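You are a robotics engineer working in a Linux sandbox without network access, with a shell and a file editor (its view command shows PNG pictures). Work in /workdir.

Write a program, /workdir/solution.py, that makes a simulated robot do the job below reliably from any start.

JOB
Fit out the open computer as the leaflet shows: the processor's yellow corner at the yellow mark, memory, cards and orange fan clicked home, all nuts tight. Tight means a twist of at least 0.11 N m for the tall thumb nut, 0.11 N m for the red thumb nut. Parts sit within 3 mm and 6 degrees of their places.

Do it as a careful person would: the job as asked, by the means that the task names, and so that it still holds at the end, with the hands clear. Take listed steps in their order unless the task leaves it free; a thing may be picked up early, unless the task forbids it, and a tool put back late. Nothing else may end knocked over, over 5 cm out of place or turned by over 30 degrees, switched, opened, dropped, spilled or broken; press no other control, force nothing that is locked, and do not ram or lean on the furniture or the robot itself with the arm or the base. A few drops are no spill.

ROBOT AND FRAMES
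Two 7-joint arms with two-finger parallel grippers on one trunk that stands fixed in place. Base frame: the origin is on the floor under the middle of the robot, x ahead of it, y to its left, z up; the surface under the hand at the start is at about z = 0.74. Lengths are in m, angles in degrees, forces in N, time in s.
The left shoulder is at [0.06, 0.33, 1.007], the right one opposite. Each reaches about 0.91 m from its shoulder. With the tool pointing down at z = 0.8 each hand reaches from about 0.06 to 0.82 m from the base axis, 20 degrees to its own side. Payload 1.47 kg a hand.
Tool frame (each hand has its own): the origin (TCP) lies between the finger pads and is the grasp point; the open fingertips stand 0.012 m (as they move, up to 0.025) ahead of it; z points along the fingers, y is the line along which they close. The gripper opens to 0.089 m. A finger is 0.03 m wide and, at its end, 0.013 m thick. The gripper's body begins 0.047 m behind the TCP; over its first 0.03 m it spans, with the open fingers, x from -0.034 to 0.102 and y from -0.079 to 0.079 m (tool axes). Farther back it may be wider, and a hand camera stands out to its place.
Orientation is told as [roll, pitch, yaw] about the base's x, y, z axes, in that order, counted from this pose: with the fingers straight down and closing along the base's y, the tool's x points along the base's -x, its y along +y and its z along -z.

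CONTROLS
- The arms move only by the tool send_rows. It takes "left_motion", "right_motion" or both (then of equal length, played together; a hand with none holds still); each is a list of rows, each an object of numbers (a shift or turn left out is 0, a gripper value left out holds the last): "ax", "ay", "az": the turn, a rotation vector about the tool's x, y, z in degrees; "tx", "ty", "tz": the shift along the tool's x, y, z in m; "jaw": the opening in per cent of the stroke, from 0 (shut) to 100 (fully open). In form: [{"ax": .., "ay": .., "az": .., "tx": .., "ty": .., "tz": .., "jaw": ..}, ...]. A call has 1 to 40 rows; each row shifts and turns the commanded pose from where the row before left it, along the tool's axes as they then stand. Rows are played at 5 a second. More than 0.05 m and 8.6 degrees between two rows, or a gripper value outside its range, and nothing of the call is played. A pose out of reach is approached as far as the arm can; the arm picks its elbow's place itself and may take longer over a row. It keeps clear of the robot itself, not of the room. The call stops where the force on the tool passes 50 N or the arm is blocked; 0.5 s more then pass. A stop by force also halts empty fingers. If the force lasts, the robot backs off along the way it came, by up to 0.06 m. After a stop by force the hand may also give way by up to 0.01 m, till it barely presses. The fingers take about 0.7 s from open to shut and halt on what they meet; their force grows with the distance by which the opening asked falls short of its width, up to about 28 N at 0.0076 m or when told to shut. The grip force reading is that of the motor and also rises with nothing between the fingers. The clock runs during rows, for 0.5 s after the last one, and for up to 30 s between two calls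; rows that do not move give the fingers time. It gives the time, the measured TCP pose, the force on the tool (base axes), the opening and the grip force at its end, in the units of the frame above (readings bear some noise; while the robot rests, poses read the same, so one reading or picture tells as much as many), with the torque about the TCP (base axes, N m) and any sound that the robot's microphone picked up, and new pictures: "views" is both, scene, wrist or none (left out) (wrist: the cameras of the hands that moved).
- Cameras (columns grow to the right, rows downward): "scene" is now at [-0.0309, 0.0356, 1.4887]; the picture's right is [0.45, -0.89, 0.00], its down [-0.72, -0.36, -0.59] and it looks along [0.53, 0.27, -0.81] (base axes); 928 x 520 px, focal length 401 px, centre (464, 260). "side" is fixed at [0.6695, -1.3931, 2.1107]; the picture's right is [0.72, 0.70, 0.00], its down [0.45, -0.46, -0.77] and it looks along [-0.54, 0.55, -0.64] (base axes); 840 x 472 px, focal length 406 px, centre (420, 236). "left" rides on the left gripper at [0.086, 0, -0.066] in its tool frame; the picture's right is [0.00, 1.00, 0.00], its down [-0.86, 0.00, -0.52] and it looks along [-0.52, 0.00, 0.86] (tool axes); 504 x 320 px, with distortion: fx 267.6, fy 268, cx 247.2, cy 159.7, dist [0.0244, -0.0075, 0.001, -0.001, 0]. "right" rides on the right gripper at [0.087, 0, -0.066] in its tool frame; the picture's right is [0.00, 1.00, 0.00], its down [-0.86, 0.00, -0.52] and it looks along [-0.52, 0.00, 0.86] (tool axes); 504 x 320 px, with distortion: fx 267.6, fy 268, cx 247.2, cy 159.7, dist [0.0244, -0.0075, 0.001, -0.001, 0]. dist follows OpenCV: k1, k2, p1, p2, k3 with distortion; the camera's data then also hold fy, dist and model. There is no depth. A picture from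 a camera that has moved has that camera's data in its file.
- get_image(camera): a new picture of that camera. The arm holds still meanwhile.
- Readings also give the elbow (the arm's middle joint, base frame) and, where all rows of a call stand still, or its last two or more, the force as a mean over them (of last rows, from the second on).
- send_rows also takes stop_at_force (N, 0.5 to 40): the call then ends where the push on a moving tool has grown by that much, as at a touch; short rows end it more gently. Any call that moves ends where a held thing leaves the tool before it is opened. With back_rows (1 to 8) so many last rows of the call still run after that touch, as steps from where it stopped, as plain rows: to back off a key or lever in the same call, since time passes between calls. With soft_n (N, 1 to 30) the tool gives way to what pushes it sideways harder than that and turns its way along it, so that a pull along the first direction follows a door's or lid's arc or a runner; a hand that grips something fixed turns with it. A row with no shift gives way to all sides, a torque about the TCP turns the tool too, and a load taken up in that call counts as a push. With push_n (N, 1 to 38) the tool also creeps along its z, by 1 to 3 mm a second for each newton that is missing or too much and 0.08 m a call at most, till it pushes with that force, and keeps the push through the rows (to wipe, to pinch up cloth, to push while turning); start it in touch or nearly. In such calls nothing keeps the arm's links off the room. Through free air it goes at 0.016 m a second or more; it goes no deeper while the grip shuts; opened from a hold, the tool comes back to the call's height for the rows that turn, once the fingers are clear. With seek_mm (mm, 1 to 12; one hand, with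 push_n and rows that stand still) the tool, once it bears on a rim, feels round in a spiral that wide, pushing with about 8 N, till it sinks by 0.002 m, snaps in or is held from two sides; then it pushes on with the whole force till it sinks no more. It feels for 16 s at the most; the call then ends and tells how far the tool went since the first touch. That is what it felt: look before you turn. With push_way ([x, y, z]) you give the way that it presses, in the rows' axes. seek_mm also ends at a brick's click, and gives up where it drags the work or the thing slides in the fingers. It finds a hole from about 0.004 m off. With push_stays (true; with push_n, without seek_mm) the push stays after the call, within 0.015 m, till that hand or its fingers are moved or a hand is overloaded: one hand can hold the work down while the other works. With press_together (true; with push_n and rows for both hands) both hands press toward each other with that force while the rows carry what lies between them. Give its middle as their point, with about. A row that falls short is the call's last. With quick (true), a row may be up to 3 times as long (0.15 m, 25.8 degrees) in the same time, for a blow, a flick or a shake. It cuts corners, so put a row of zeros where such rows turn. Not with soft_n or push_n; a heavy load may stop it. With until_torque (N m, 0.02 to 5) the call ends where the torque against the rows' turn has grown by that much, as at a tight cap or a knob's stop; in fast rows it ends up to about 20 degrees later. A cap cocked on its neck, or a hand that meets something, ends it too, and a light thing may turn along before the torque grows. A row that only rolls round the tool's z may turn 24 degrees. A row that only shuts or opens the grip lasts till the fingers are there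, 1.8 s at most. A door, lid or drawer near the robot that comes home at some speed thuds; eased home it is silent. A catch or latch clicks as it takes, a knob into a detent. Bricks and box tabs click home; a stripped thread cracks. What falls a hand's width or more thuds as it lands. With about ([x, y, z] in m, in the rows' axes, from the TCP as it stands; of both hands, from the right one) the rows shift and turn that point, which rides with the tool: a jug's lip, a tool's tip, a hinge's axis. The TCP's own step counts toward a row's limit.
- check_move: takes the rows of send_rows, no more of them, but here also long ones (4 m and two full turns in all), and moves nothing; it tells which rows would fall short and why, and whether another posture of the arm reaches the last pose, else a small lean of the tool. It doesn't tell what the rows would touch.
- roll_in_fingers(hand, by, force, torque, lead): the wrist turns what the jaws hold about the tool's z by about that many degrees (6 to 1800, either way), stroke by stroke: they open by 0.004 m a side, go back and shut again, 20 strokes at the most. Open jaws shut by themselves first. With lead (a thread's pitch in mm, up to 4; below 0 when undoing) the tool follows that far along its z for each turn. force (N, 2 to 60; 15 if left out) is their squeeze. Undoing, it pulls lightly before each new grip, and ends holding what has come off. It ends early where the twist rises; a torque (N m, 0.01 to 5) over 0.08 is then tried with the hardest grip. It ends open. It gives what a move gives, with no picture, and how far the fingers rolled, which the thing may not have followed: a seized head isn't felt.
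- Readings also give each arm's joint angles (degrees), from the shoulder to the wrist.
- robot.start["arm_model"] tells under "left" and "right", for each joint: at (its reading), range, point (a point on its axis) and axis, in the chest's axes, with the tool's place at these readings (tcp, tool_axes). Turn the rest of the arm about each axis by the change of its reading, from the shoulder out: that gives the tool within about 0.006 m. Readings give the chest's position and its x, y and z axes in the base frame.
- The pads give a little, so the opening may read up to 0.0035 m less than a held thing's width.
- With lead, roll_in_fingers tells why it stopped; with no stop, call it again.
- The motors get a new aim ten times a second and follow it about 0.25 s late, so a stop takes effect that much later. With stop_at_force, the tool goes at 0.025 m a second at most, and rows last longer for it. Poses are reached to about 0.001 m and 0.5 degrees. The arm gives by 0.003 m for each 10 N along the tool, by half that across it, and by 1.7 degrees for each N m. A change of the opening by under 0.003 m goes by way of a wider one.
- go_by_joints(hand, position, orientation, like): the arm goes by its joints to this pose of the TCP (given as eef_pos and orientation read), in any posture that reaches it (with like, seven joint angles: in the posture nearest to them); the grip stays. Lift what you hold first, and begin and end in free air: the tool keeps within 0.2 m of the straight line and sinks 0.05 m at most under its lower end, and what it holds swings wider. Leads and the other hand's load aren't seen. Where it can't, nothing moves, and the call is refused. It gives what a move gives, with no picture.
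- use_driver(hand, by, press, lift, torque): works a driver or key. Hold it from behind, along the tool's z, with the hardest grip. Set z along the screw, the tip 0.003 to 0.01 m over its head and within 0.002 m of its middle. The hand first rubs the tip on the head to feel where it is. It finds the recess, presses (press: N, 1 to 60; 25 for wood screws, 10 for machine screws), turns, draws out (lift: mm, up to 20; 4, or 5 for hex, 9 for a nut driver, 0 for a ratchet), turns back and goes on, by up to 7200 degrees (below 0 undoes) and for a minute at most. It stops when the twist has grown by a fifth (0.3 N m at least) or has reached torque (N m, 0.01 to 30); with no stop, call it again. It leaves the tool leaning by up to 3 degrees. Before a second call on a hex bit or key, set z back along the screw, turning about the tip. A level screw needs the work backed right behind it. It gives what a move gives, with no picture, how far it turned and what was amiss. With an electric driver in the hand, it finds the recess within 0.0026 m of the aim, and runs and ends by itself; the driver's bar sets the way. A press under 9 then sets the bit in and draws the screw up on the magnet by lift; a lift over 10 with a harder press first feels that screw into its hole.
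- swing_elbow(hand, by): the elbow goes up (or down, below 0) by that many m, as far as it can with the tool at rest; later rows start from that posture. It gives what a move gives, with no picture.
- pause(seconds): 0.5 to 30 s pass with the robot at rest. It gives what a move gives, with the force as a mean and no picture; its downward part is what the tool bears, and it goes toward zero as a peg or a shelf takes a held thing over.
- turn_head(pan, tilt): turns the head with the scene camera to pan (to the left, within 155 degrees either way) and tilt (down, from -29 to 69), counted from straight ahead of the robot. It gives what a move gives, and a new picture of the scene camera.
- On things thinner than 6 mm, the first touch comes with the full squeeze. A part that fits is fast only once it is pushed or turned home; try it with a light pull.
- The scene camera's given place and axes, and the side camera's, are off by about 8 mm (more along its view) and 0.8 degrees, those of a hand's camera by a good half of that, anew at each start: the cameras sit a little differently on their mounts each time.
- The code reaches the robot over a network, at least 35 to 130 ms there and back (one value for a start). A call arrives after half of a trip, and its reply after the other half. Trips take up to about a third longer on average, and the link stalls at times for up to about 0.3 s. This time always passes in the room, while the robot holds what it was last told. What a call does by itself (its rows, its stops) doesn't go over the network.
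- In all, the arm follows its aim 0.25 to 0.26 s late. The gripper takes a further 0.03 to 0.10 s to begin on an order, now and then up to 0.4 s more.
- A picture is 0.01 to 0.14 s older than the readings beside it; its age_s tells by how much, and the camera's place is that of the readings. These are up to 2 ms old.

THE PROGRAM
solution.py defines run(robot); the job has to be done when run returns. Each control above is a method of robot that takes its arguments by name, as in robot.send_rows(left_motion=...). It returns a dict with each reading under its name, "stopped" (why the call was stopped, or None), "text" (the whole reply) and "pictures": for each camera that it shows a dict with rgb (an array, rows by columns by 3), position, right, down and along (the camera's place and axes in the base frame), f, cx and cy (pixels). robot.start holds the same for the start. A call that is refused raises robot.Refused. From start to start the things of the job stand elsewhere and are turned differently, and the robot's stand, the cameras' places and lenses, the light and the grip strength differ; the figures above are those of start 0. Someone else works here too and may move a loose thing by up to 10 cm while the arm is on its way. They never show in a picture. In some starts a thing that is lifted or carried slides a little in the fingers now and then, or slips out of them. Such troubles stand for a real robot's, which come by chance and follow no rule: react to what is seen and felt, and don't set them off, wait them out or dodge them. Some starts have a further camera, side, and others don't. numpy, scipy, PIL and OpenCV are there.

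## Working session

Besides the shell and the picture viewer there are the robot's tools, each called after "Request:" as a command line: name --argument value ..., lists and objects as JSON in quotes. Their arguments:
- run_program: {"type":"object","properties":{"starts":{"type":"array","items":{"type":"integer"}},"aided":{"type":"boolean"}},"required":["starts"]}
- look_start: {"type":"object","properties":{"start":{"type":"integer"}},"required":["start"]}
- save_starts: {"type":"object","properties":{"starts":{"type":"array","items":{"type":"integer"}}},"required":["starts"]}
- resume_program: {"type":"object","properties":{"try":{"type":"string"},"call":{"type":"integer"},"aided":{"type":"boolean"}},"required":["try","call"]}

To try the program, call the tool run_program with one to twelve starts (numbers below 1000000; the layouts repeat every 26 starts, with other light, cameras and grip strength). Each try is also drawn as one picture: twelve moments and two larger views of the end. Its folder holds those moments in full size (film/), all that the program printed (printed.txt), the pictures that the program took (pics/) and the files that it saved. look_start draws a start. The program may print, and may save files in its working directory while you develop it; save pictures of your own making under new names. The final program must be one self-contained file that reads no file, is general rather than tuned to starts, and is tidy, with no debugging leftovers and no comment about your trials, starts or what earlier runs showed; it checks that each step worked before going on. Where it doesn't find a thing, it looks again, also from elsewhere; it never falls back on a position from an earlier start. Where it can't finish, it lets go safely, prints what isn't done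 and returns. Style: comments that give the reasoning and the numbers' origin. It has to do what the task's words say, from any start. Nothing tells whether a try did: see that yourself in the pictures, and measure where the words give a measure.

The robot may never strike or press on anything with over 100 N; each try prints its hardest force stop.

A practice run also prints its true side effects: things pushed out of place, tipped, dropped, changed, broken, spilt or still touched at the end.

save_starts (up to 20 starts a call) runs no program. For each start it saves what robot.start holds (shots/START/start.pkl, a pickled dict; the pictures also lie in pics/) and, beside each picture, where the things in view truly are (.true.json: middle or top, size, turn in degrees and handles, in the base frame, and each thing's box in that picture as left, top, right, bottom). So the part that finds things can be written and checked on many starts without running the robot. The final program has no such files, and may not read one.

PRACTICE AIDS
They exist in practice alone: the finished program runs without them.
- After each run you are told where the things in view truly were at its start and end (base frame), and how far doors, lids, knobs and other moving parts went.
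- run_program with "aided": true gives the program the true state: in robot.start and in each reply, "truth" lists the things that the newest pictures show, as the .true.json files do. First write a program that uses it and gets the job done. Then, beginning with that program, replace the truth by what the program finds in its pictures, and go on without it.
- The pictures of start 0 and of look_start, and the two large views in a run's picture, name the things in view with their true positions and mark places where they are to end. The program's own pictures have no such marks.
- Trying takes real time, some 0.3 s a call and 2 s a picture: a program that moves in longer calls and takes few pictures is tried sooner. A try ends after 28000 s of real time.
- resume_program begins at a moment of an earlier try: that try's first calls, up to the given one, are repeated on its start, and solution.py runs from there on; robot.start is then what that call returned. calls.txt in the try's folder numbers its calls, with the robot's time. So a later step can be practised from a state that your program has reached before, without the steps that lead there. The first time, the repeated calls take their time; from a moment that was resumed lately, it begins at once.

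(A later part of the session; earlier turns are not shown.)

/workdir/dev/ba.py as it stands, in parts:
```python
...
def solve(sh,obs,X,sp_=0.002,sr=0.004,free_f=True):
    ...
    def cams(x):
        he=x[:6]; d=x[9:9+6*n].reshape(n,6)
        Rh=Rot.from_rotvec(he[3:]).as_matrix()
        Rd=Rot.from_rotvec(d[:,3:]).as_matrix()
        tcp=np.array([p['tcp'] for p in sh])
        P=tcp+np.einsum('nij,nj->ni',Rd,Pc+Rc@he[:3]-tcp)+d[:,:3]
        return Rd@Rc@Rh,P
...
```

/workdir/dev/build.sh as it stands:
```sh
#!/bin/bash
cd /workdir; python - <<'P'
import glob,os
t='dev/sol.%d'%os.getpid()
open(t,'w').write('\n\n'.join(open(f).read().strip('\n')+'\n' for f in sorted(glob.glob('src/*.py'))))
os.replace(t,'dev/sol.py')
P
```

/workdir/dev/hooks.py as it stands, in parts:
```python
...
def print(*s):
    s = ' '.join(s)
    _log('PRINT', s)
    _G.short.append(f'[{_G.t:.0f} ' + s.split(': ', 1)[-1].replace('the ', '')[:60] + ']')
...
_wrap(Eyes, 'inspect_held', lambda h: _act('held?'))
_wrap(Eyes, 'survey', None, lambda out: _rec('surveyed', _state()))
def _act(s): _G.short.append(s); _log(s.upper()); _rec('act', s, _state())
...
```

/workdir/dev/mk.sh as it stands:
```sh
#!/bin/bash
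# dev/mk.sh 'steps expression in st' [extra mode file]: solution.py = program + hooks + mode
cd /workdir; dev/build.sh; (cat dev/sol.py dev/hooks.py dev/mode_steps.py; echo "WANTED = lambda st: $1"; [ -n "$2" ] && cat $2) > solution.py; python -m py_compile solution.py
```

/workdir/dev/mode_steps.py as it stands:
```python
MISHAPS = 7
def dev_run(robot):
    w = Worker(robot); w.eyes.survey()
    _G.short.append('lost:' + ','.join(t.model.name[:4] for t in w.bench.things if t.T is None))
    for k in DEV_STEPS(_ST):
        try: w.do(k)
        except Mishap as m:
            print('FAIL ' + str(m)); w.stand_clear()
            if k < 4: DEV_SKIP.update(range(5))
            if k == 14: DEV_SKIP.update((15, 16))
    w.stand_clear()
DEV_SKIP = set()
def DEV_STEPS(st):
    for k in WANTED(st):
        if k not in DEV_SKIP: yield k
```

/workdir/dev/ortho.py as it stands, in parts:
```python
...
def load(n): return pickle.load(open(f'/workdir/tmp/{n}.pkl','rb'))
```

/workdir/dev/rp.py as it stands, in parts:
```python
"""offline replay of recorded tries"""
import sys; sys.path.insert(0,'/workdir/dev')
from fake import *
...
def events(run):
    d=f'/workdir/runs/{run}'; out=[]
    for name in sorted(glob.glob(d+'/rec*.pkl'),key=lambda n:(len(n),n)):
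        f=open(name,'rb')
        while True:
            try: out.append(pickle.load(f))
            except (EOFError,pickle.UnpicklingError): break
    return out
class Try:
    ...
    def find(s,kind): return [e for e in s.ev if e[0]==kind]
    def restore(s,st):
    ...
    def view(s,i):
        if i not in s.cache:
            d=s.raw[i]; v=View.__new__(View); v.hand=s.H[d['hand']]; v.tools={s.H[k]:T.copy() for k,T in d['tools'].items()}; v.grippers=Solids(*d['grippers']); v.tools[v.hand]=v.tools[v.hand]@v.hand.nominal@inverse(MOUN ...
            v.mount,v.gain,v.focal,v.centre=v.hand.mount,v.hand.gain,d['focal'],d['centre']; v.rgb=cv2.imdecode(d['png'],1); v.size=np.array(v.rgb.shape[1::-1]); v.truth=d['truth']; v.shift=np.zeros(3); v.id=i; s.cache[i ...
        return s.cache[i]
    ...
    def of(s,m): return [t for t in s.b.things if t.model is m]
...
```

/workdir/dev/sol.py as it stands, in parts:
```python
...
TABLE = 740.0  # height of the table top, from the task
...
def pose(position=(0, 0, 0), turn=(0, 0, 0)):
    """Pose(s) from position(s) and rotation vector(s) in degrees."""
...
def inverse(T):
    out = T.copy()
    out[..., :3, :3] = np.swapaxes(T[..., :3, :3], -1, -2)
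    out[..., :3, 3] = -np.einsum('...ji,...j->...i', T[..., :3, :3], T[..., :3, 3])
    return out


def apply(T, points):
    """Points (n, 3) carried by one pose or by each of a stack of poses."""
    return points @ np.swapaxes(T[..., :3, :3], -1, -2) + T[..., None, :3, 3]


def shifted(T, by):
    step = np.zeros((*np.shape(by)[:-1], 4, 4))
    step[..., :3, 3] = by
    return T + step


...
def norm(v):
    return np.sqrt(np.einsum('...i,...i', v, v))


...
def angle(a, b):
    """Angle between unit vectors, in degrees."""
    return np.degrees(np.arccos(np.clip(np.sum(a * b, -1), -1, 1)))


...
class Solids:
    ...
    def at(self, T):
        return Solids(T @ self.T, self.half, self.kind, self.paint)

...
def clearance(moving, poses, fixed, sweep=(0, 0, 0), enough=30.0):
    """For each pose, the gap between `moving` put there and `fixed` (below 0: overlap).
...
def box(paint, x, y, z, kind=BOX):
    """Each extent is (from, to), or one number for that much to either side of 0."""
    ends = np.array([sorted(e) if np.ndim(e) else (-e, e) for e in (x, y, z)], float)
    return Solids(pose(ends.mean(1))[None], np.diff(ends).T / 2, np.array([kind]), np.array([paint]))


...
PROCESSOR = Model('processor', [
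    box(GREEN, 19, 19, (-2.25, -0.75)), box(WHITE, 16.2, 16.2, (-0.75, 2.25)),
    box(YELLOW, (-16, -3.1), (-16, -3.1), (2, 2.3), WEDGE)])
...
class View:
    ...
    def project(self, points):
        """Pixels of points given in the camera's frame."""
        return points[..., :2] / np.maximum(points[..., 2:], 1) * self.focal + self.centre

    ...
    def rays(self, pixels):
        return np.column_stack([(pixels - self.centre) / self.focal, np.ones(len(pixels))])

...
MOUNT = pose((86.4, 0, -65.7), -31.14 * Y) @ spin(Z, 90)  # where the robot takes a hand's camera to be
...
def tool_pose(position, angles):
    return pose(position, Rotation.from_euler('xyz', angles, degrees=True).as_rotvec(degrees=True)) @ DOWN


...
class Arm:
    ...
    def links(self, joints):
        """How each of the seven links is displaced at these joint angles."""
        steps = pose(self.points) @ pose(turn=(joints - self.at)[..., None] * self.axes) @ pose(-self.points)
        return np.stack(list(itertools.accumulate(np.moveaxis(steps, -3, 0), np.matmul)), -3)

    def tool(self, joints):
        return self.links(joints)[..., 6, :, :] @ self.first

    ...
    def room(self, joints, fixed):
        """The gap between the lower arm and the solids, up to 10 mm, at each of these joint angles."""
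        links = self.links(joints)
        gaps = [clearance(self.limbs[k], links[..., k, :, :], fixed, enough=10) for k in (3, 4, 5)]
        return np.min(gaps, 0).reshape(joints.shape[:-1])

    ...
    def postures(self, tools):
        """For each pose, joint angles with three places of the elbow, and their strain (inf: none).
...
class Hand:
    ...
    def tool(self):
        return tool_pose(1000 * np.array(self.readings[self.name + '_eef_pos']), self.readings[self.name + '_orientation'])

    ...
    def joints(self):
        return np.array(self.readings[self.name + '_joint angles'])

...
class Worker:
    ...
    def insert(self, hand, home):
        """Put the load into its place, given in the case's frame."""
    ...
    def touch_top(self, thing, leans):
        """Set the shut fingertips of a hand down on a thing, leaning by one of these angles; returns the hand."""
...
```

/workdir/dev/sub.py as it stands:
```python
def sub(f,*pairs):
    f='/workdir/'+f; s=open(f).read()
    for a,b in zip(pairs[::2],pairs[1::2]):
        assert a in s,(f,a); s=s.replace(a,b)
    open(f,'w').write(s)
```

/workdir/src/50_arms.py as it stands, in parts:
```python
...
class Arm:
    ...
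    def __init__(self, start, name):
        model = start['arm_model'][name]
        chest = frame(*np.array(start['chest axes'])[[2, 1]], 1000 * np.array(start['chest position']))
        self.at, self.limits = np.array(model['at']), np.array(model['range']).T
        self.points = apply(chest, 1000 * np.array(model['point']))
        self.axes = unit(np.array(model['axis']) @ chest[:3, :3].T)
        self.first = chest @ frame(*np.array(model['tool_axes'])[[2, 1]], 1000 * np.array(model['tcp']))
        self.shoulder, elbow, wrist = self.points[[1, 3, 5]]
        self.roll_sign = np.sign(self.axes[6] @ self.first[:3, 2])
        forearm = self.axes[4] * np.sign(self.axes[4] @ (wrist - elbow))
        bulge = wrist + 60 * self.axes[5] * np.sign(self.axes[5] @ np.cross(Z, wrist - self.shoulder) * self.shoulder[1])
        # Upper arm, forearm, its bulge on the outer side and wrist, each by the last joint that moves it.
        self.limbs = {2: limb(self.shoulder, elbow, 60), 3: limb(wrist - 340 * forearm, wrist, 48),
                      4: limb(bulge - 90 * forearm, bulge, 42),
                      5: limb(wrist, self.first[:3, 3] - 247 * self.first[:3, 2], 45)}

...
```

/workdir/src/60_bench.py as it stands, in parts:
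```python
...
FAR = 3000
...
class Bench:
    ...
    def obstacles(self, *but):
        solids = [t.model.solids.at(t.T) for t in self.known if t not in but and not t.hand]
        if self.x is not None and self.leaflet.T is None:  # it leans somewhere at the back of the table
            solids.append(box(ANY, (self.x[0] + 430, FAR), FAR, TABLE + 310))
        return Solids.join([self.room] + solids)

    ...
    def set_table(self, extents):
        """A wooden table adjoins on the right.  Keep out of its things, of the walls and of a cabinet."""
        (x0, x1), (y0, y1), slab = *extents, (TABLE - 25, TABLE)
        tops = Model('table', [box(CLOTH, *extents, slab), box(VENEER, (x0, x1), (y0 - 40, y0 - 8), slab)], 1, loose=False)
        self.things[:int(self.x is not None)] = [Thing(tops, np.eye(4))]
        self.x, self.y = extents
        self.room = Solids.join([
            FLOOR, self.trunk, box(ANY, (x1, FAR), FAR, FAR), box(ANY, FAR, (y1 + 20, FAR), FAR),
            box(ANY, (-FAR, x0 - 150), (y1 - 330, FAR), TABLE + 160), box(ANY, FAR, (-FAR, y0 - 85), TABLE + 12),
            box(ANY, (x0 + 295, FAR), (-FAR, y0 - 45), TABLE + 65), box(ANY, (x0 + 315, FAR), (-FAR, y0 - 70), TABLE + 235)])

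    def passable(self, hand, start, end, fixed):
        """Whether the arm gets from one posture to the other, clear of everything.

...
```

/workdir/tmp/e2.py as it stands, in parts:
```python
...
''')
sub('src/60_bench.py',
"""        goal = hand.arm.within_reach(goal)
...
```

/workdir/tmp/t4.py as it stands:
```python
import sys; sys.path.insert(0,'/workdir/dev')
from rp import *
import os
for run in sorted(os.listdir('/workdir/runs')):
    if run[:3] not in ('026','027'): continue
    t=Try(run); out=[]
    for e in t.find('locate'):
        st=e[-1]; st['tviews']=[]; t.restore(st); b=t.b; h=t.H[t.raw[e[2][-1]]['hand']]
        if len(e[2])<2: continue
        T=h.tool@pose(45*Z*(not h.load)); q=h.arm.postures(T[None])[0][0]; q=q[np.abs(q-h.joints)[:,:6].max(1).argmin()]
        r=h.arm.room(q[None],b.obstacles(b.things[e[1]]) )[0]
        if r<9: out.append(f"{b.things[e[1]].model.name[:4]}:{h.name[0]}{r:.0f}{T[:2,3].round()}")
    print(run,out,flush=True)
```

View /workdir/tmp/a.png

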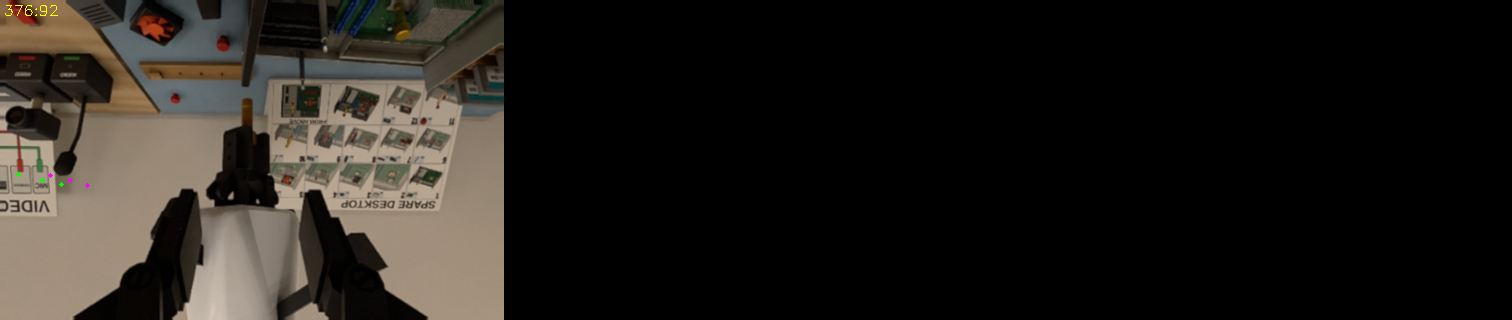

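```bash
cd /workdir && cat > tmp/t8.py <<'E'
import sys; sys.path.insert(0,'/workdir/dev')
from rp import *
import os
ims=[];cams=[]
for run in sorted(os.listdir('/workdir/runs')):
    if run[:3] not in ('026','027','030'): continue
    t=Try(run); s=t.find('surveyed')
    if not s: continue
    t.restore(s[0][-1]); b=t.b; x0,y0=b.x[0],b.y[0]
    P=np.array([x0+340,y0-100,930.]); c=[]
    for i in t.raw:
        d=t.raw[i]; cam=d['tools'][d['hand']]@MOUNT; p=apply(inverse(cam),P[None])[0]
        if p[2]>60 and abs(p[0]/p[2])<0.85 and abs(p[1]/p[2])<0.52: c.append((p[2],i))
    for z,i in sorted(c)[:1]:
        v=t.view(i); im=v.rgb[...,::-1].copy(); q=v.project(apply(inverse(v.camera),P[None]))[0].round().astype(int)
        cv2.circle(im,tuple(q.tolist()),2,(255,0,255),-1)
        cv2.putText(im,f'{len(ims)} {run[-3:]}:{i}',(200,15),0,.5,(0,255,255)); ims.append(im); cams.append((shifted(v.camera,(-x0,-y0,-740)),v.focal,v.centre)); print(len(ims)-1,run,x0,y0,round(z),q)
    if len(ims)==9: break
pickle.dump(cams,open('/workdir/tmp/cams.pkl','wb'))
while len(ims)%3: ims.append(0*ims[0])
cv2.imwrite('/workdir/tmp/a.png',np.vstack([np.hstack(ims[i:i+3]) for i in range(0,len(ims),3)]))
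E
python3 tmp/t8.py
```

```text
0 027_start368 298.0 -162.0 337 [43 50]
1 027_start371 346.0 -162.0 475 [ 24 153]
2 027_start376 346.0 -106.0 453 [ 54 153]
3 027_start380 290.0 -106.0 438 [ 38 179]
```

View /workdir/tmp/a.png

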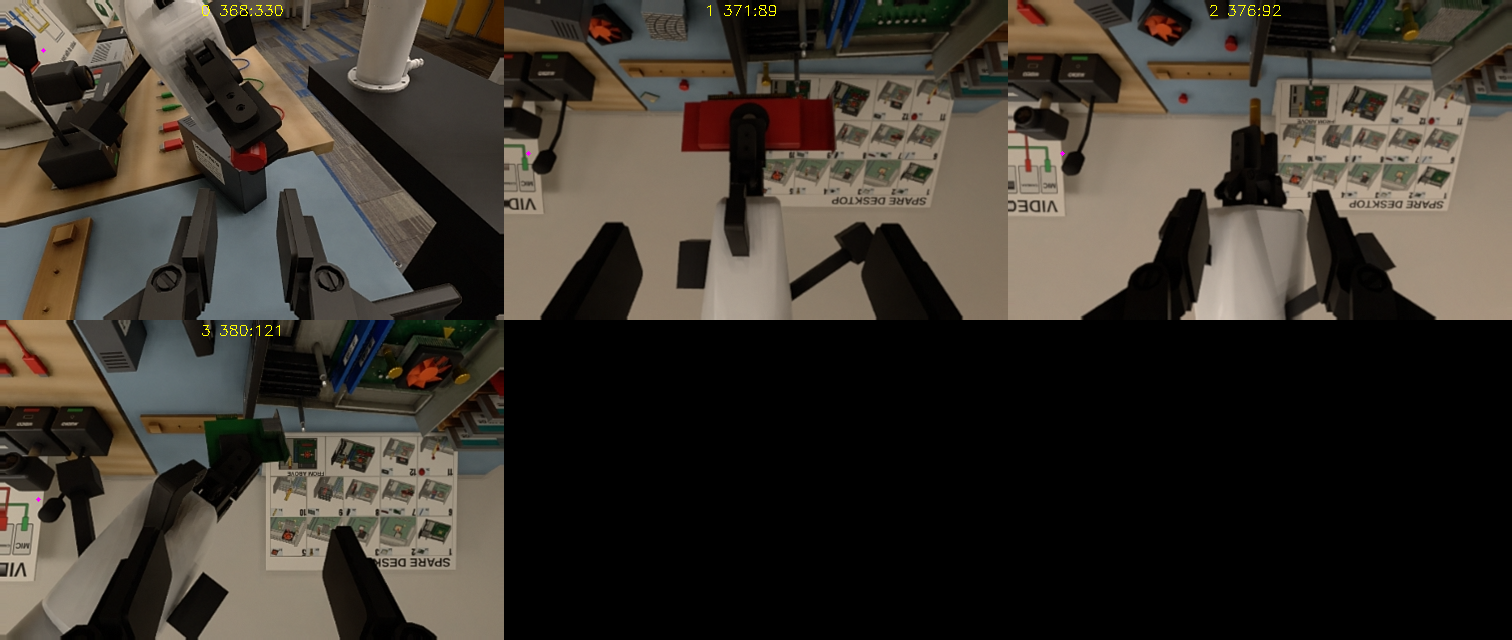

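```bash
cd /workdir && python3 - <<'E'
import pickle,numpy as np
cams=pickle.load(open('tmp/cams.pkl','rb'))
def tri(obs):
    A=np.zeros((3,3));b=np.zeros(3);rays=[]
    for k,px in obs.items():
        T,f,c=cams[k]; d=T[:3,:3]@np.append((np.array(px)-c)/f,1); d/=np.linalg.norm(d); M=np.eye(3)-np.outer(d,d); A+=M; b+=M@T[:3,3]; rays.append((M,T[:3,3]))
    p=np.linalg.solve(A,b); return p.round(),[np.linalg.norm(M@(p-o)).round(1) for M,o in rays]
print('mic',tri({0:(20,44),1:(41,162),2:(65,163),3:(51,189)}))
print('webcam',tri({0:(65,82),2:(30,122),3:(22,150)}))
print('leaflet top',tri({1:(39,213),2:(56,216),3:(36,261)}))
for k,px in {1:(39,213),2:(56,216),3:(36,261)}.items():
    T,f,c=cams[k]; d=T[:3,:3]@np.append((np.array(px)-c)/f,1); print((T[:3,3]+d*(590-T[0,3])/d[0]).round())
E
```

```text
mic (array([352., -82., 204.]), [np.float64(1.5), np.float64(4.0), np.float64(3.3), np.float64(0.8)])
webcam (array([ 368., -176.,  119.]), [np.float64(1.8), np.float64(2.7), np.float64(1.3)])
leaflet top (array([ 558., -223.,  287.]), [np.float64(1.1), np.float64(5.7), np.float64(4.6)])
[ 590. -246.  285.]
[ 590. -251.  288.]
[ 590. -241.  281.]
```

```bash
cd /workdir && python3 - <<'E'
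import sys; sys.path.insert(0,'dev')
from sub import sub
sub('src/60_bench.py','''        """A wooden table adjoins on the right.  Keep out of its things, of the walls and of a cabinet."""
''','''        """Keep out of the walls, of a cabinet on the left, and of the things on the wooden table that adjoins
        on the right: its cables, its row of boxes, a microphone, a webcam and another leaflet."""
''','''            box(ANY, (x0 + 295, FAR), (-FAR, y0 - 45), TABLE + 65), box(ANY, (x0 + 315, FAR), (-FAR, y0 - 70), TABLE + 235)])
''','''            box(ANY, (x0 + 295, FAR), (-FAR, y0 - 45), TABLE + 65),
            box(ANY, (x0 + 330, x0 + 400), (y0 - 102, y0 - 64), TABLE + 222),
            box(ANY, (x0 + 300, FAR), (-FAR, y0 - 135), TABLE + 165), box(ANY, (x0 + 390, FAR), (-FAR, y0 - 210), TABLE + 305)])
''')
E
dev/build.sh; sed -i "s/if run\[:3\] not in ('026','027'): continue/if run not in ('027_start372','027_start376','027_start385'): continue/; s/r<9/r<10/" tmp/t4.py; cat >> tmp/t4.py <<'E'
t=Try('030_start371'); e=[e for e in t.find('act') if e[1]=='drag'][0]; t.restore(e[-1]); b=t.b; h=b.right; p=t.of(PROCESSOR)[0]
for z in (850,830,812,800):
    T=tool_pose((848,-128,z),(0,-30,0)); q,s=h.arm.postures(T[None]); print(z,h.arm.room(q,b.obstacles()))
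h=t.w.touch_top(p,range(-60,61,15)); print(h.name,h.aim.round(2),h.joints.round(),h.arm.room(h.joints[None],b.obstacles()))
E
python3 tmp/t4.py
```

```text
027_start372 ['proc:r2[ 736. -125.]']
027_start376 ['proc:r-7[ 710. -101.]', 'red :r-29[818. -44.]']
027_start385 ['red :r-26[ 775. -109.]']
850 [[10. 10. 10.]]
830 [[ 6.21  3.35 -3.39]]
812 [[-11.57 -10.6  -19.87]]
800 [[-23.35 -12.77 -19.83]]
right [[   0.68   -0.26    0.68  841.05]
 [  -0.18   -0.97   -0.18 -125.83]
 [   0.71    0.     -0.71  760.99]
 [   0.      0.      0.      1.  ]] [ 17.  67.   0.  59. -61.  25.  82.] [10.]
```

```bash
cd /workdir && cat > tmp/t4.py <<'E'
import sys; sys.path.insert(0,'/workdir/dev')
from rp import *
for run in ('027_start372','027_start376','027_start385'):
    t=Try(run)
    for e in t.find('locate'):
        st=e[-1]; st['tviews']=[]; t.restore(st); b=t.b; h=t.H[t.raw[e[2][-1]]['hand']]
        if len(e[2])<2 or h.name!='right' or h.load: continue
        T=h.tool@pose(45*Z); q=h.arm.postures(T[None])[0][0]; q=q[np.abs(q-h.joints)[:,:6].max(1).argmin()]
        L=h.arm.links(q); x0,y0=b.x[0],b.y[0]
        r=sorted((round(clearance(h.arm.limbs[k],L[k],b.room[i:i+1])[0]),k,i) for k in (3,4,5) for i in range(len(b.room)))[:2]
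        S=h.arm.limbs[4].at(L[4]); mic=np.array([x0+352,y0-82,944]); p=apply(inverse(S.T[0]),mic[None])[0]
        if r[0][0]<10: print(run,T[:3,3].round(),'tilt',angle(T[:3,2],-Z).round(),h.joints.round(),q.round(),r,'mic in bulge frame',p.round(),S.half[0])
t=Try('030_start371'); t.restore(t.find('surveyed')[0][-1]); b=t.b; h=b.right
for z in (830,815,800):
    q=h.arm.postures(tool_pose((848,-128,z),(0,-30,0))[None])[0][0,0]; S=h.arm.limbs[4].at(h.arm.links(q)[4]); print(z,apply(inverse(S.T[0]),np.array([[b.x[0]+352,b.y[0]-82,944]]))[0].round(), S.T[0,:3,:2].T.round(2))
E
python3 tmp/t4.py; grep -a "leant" runs/030_start371/log.txt | sed -n '1,2p' | cut -c1-400
```

```text
027_start372 [ 736. -125.  766.] tilt 0.0 [16. 61.  2. 49. -2. 70.  8.] [17. 64.  0. 52. -0. 64.  7.] [(2, 4, 8), (22, 5, 8)] mic in bulge frame [-82.  26.  32.] [42. 42. 87.]
027_start376 [ 710. -101.  765.] tilt 0.0 [ 18.  55.   3.  60.  -3.  65. -69.] [ 19.  58.   0.  62.  -0.  60. -70.] [(-7, 4, 8), (5, 3, 8)] mic in bulge frame [-41.  19. 110.] [42. 42. 87.]
027_start376 [818. -44. 776.] tilt 30.0 [ 22.  58.   0.  65. -18.  29.  30.] [ 22.  68.   0.  53. -16.  31.  28.] [(-29, 4, 8), (24, 5, 8)] mic in bulge frame [-30.  41.  68.] [42. 42. 87.]
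027_start385 [ 775. -109.  774.] tilt 15.0 [17. 53. -0. 68.  0. 45.  0.] [17. 60.  0. 62. -0. 43.  0.] [(-26, 4, 8), (17, 3, 8)] mic in bulge frame [-58.  30.  45.] [42. 42. 87.]
830 [-74.  15.  82.] [[ 0.35  0.34  0.87]
 [ 0.36 -0.91  0.21]]
815 [-61.  17.  76.] [[ 0.37  0.35  0.86]
 [ 0.37 -0.9   0.21]]
800 [-48.  19.  70.] [[ 0.38  0.36  0.85]
 [ 0.38 -0.9   0.22]]
 384.8 c 132 #72       . se r 12 [55.7  0.  96.5]  stop_at_force=4 -> [ 852.5 -118.8  800.6] [  0.6 -31.5   0.2] F [ 0.4 -0.7 -0.2] w0.2 dt5.2  the right forearm leant on something, up to 32 N | hardest press of base, trunk or arm so far: 32 N
 387.5 c 132 #73       . se r 14 [10.   0.  17.3]  stop_at_force=4 -> [ 855.8 -113.9  800.7] [  1.  -32.6   0.4] F [ 0.9 -0.2 -0.1] w0.2 dt2.7 STOP the right forearm leant on something, up to 53 N | hardest press of base, trunk or arm so far: 51 N | stops so far: 1 | stopped in row 11 (right hand): the arm was blocked (forearm on something outside); the commanded pose is now the measured one
```

```bash
cd /workdir && sed -i 's/bulge = wrist + 60 \*/bulge = wrist + 52 */' src/50_arms.py && dev/build.sh && sed -n '/^def dry/,$p' dev/fake.py | cut -c1-200; (python3 dev/fake.py 12 21 8 13 2 > tmp/o1.txt 2>&1 &); timeout 570 python3 dev/fake.py 7 17 23 18 > tmp/o2.txt 2>&1; cat tmp/o1.txt tmp/o2.txt | cut -c1-420
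```

```text
def dry(st,only=None,verbose=False):
    r=Fake(); w=Worker(r); b=w.bench; r.hands={h.name:h for h in b.hands}; e=w.eyes; out=[]
    def survey():
        table,W=world(st); b.set_table(table)
        for m,T in W:
            t=next((t for t in b.things if t.model is m and t.T is None),None)
            if t and T is not None: t.T=T; freedom(t); t.T=upright(t); t.sure=True
    def look(h): r.t+=1.5
    def inspect(t):
        if t.T is None: raise Mishap('missing')
        e.look_round([t.T[:3,3]],230); t.sure=True
    def seated(t,v,home): t.T=min(b.case.T@home@KINDS[t.model].turns,key=lambda T:stray(t,T)); return 1
    def nut(t,v,home): t.T=b.case.T@home; t.seat=home
    e.inspect_held=lambda h:setattr(h.load,"sure",True); e.inspect_seated=lambda t,home:setattr(t,'sure',True); e.locate_seated=seated; e.locate_nut=nut
    w.start_nut=lambda *a:None; e.survey=survey; e.look=look; e.locate=lambda *a:None; e.inspect=inspect
    def wrap(name,f):
        g=getattr(w,name)
        def h(*a):
            out.append(f(*a))
            if verbose: print(out[-1],round(time.process_time()-t0,1))
            return g(*a)
        setattr(w,name,h)
    tilt=lambda T:f'{angle(T[:3,2],-Z):.0f}'.replace('0','',1) if angle(T[:3,2],-Z)<0.5 else f'{angle(T[:3,2],-Z):.0f}'
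    def tk(h,t,g): r.grip=g['width']; r.floor=max(TABLE,lowest(t.model,t.T)) if g['thin'] and not t.hand else None; return ('>' if t.hand else ' '+t.model.name.split()[0][:4]+':')+h.name[0].upper()+ti
    wrap('take',tk); wrap('put_down',lambda h,p:(setattr(r,'floor',None) or 'v')+tilt(p@inverse(h.load.T))); wrap('insert',lambda h,p:(setattr(r,'floor',None) or 'i')+tilt(b.case.T@p@inverse(h.load.T)
    sol.MISHAPS=3; sol.print=lambda s:out.append('['+s.split(': ')[-1][:40]+']') if 'in place' not in s and s.split(': ')[-1][:40] not in ''.join(out) else None
    t0=time.process_time()
    fp=w.fit_part
    def fit_part(m,home):
        n=len(out)
        try: return fp(m,home)
        except Mishap as e:
            out[n+7:]=[f' FAIL({m.name}) ']
            for h in b.hands:
                if h.load: h.let_go()
            t=next(t for t in b.things if t.model is m and t.seat is None); t.seat=home; b.carry_seated(); return t
    w.fit_part=fit_part
    try:
        survey()
        for k in only or range(len(STEPS)): w.do(k)
    except Mishap as m: out.append(f'FAIL {m}')
    except Exception: out.append(' EXC '+' | '.join(traceback.format_exc().strip().split('\n')[-4:]))
    print(st,f'cpu {time.process_time()-t0:.0f} t {r.t:.0f} go {r.gos}',''.join(out)[:700],flush=True)
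    return w
if __name__=='__main__':
    for st in sys.argv[1:]: dry(int(st))
12 cpu 56 t 1549 go 63  proc:R15v15 proc:Li heat:L30i30 tall:Li tall:Li oran:Li memo:Li memo:Li netw:Li grap:Li case:Li case:Li disk:Li disk:Li disk:L15i15 clam:Li red:Li red:R30v30 red:Li powe:Li
21 cpu 123 t 1559 go 61 [missing] FAIL(processor)  heat:Li tall:Li tall:R15v15 tall:Li oran:Li memo:Li memo:Li netw:L>R46i45 grap:Li case:Li case:Li disk:Li disk:Li disk:Li clam:Li red:R15v15 red:Li red:L15v15 red:Li powe:Li
8 cpu 99 t 1625 go 62  proc:R15v15 proc:Li heat:Li tall:L15v15 tall:Li tall:L15v15 tall:Li oran:Li memo:Li memo:L4i netw:L11>R46i15 grap:Li case:Li case:Li disk:Li disk:Li disk:Li clam:Li red:Li red:Li powe:Li
7 cpu 70 t 1663 go 65  proc:L45v45 proc:Li heat:Li tall:Li tall:L60v60 tall:Li oran:Li memo:Li memo:Li netw:Li grap:Li case:Li case:Li disk:Li disk:Li disk:Li clam:Li red:R15v15 red:Li red:L30v30 red:Li powe:Li
17 cpu 117 t 1703 go 76  proc:Rv proc:Li heat:Li tall:Li tall:Li oran:Li memo:Li memo:Li netw:L1>R49i45 grap:L>R46i45 case:Li case:L4i disk:Li disk:Li disk:L30i30 clam:Li red:L15v15 red:Li red:R45v45 red:Li powe:Li
23 cpu 81 t 1534 go 58  proc:R30v30 proc:Li heat:Li tall:Li tall:L15v15 tall:Li oran:Li memo:Li memo:Li netw:Li grap:Li[missing] FAIL(case fan)  FAIL(case fan)  disk:L2i disk:L1i disk:L14i15 clam:Li red:L30v30 red:Li red:L45v45 red:Li powe:Li
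18 cpu 64 t 1583 go 57  proc:L15v15 proc:Li heat:Li tall:Li tall:L30v30 tall:Li oran:Li memo:Li memo:Li netw:L11i grap:L9>R46i15 case:Li case:Li disk:Li disk:Li disk:Li clam:Li red:L5i red:L5i powe:Li
```

```bash
cd /workdir && dev/mk.sh 'range(2)' dev/mode_resume.py
```

```text
(no output)
```

Request:
resume_program --try "027_start371" --call 101 --aided true

```text
start 371: the program ran to its end; ended at 623 s after 173 calls; force stops 0; side effects: none; picture: runs/031_start371/film.png
truly, at the start (base frame, m): open computer case middle [0.516, 0.259, 0.787], turned -86.0 degrees; processor middle [0.806, -0.097, 0.742], turned 139.0 degrees; heat sink middle [0.564, 0.003, 0.757], turned -6.0 degrees; disk drive middle [0.603, 0.544, 0.787], turned -88.0 degrees; disk drive middle [0.645, 0.546, 0.787], turned -88.0 degrees; disk drive middle [0.687, 0.547, 0.787], turned -88.0 degrees; clamp bar middle [0.389, 0.594, 0.745], turned -89.0 degrees; case fan middle [0.413, 0.017, 0.77], turned 44.0 degrees; case fan middle [0.401, -0.058, 0.77], turned -96.0 degrees; power supply middle [0.493, -0.151, 0.781], turned 70.0 degrees; tall thumb nut middle [0.701, 0.154, 0.763], turned -23.0 degrees; tall thumb nut middle [0.896, 0.082, 0.763], turned -168.0 degrees; orange fan middle [0.592, -0.105, 0.749], turned -75.0 degrees; memory stick middle [0.435, 0.539, 0.768], turned 2.0 degrees; memory stick middle [0.477, 0.54, 0.768], turned 2.0 degrees; graphics card middle [0.554, 0.55, 0.784], turned -88.0 degrees
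truly, at the end (base frame, m): open computer case middle [0.516, 0.259, 0.787], turned -86.0 degrees; heat sink middle [0.518, 0.34, 0.777], turned -85.0 degrees; disk drive middle [0.603, 0.544, 0.787], turned -88.0 degrees; disk drive middle [0.645, 0.546, 0.787], turned -88.0 degrees; disk drive middle [0.687, 0.547, 0.787], turned -88.0 degrees; clamp bar middle [0.389, 0.594, 0.745], turned -89.0 degrees; case fan middle [0.413, 0.017, 0.77], turned 44.0 degrees; case fan middle [0.401, -0.058, 0.77], turned -96.0 degrees; power supply middle [0.493, -0.151, 0.781], turned 70.0 degrees; tall thumb nut middle [0.701, 0.154, 0.763], turned -23.0 degrees; tall thumb nut middle [0.896, 0.082, 0.763], turned -168.0 degrees; orange fan middle [0.592, -0.105, 0.749], turned -75.0 degrees; graphics card middle [0.554, 0.55, 0.784], turned -88.0 degrees; network card middle [0.512, 0.555, 0.784], turned -88.0 degrees; red thumb nut middle [0.824, 0.075, 0.75], turned -46.0 degrees; red thumb nut middle [0.769, -0.023, 0.75], turned -139.0 degrees
t 623 cpu 190 views 62 lost: drag proc:R30 v30 proc:L0 i0 press heat:L0 i0
```

```bash
cd /workdir && dev/mk.sh 'range(18)'
```

```text
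(no output)
```

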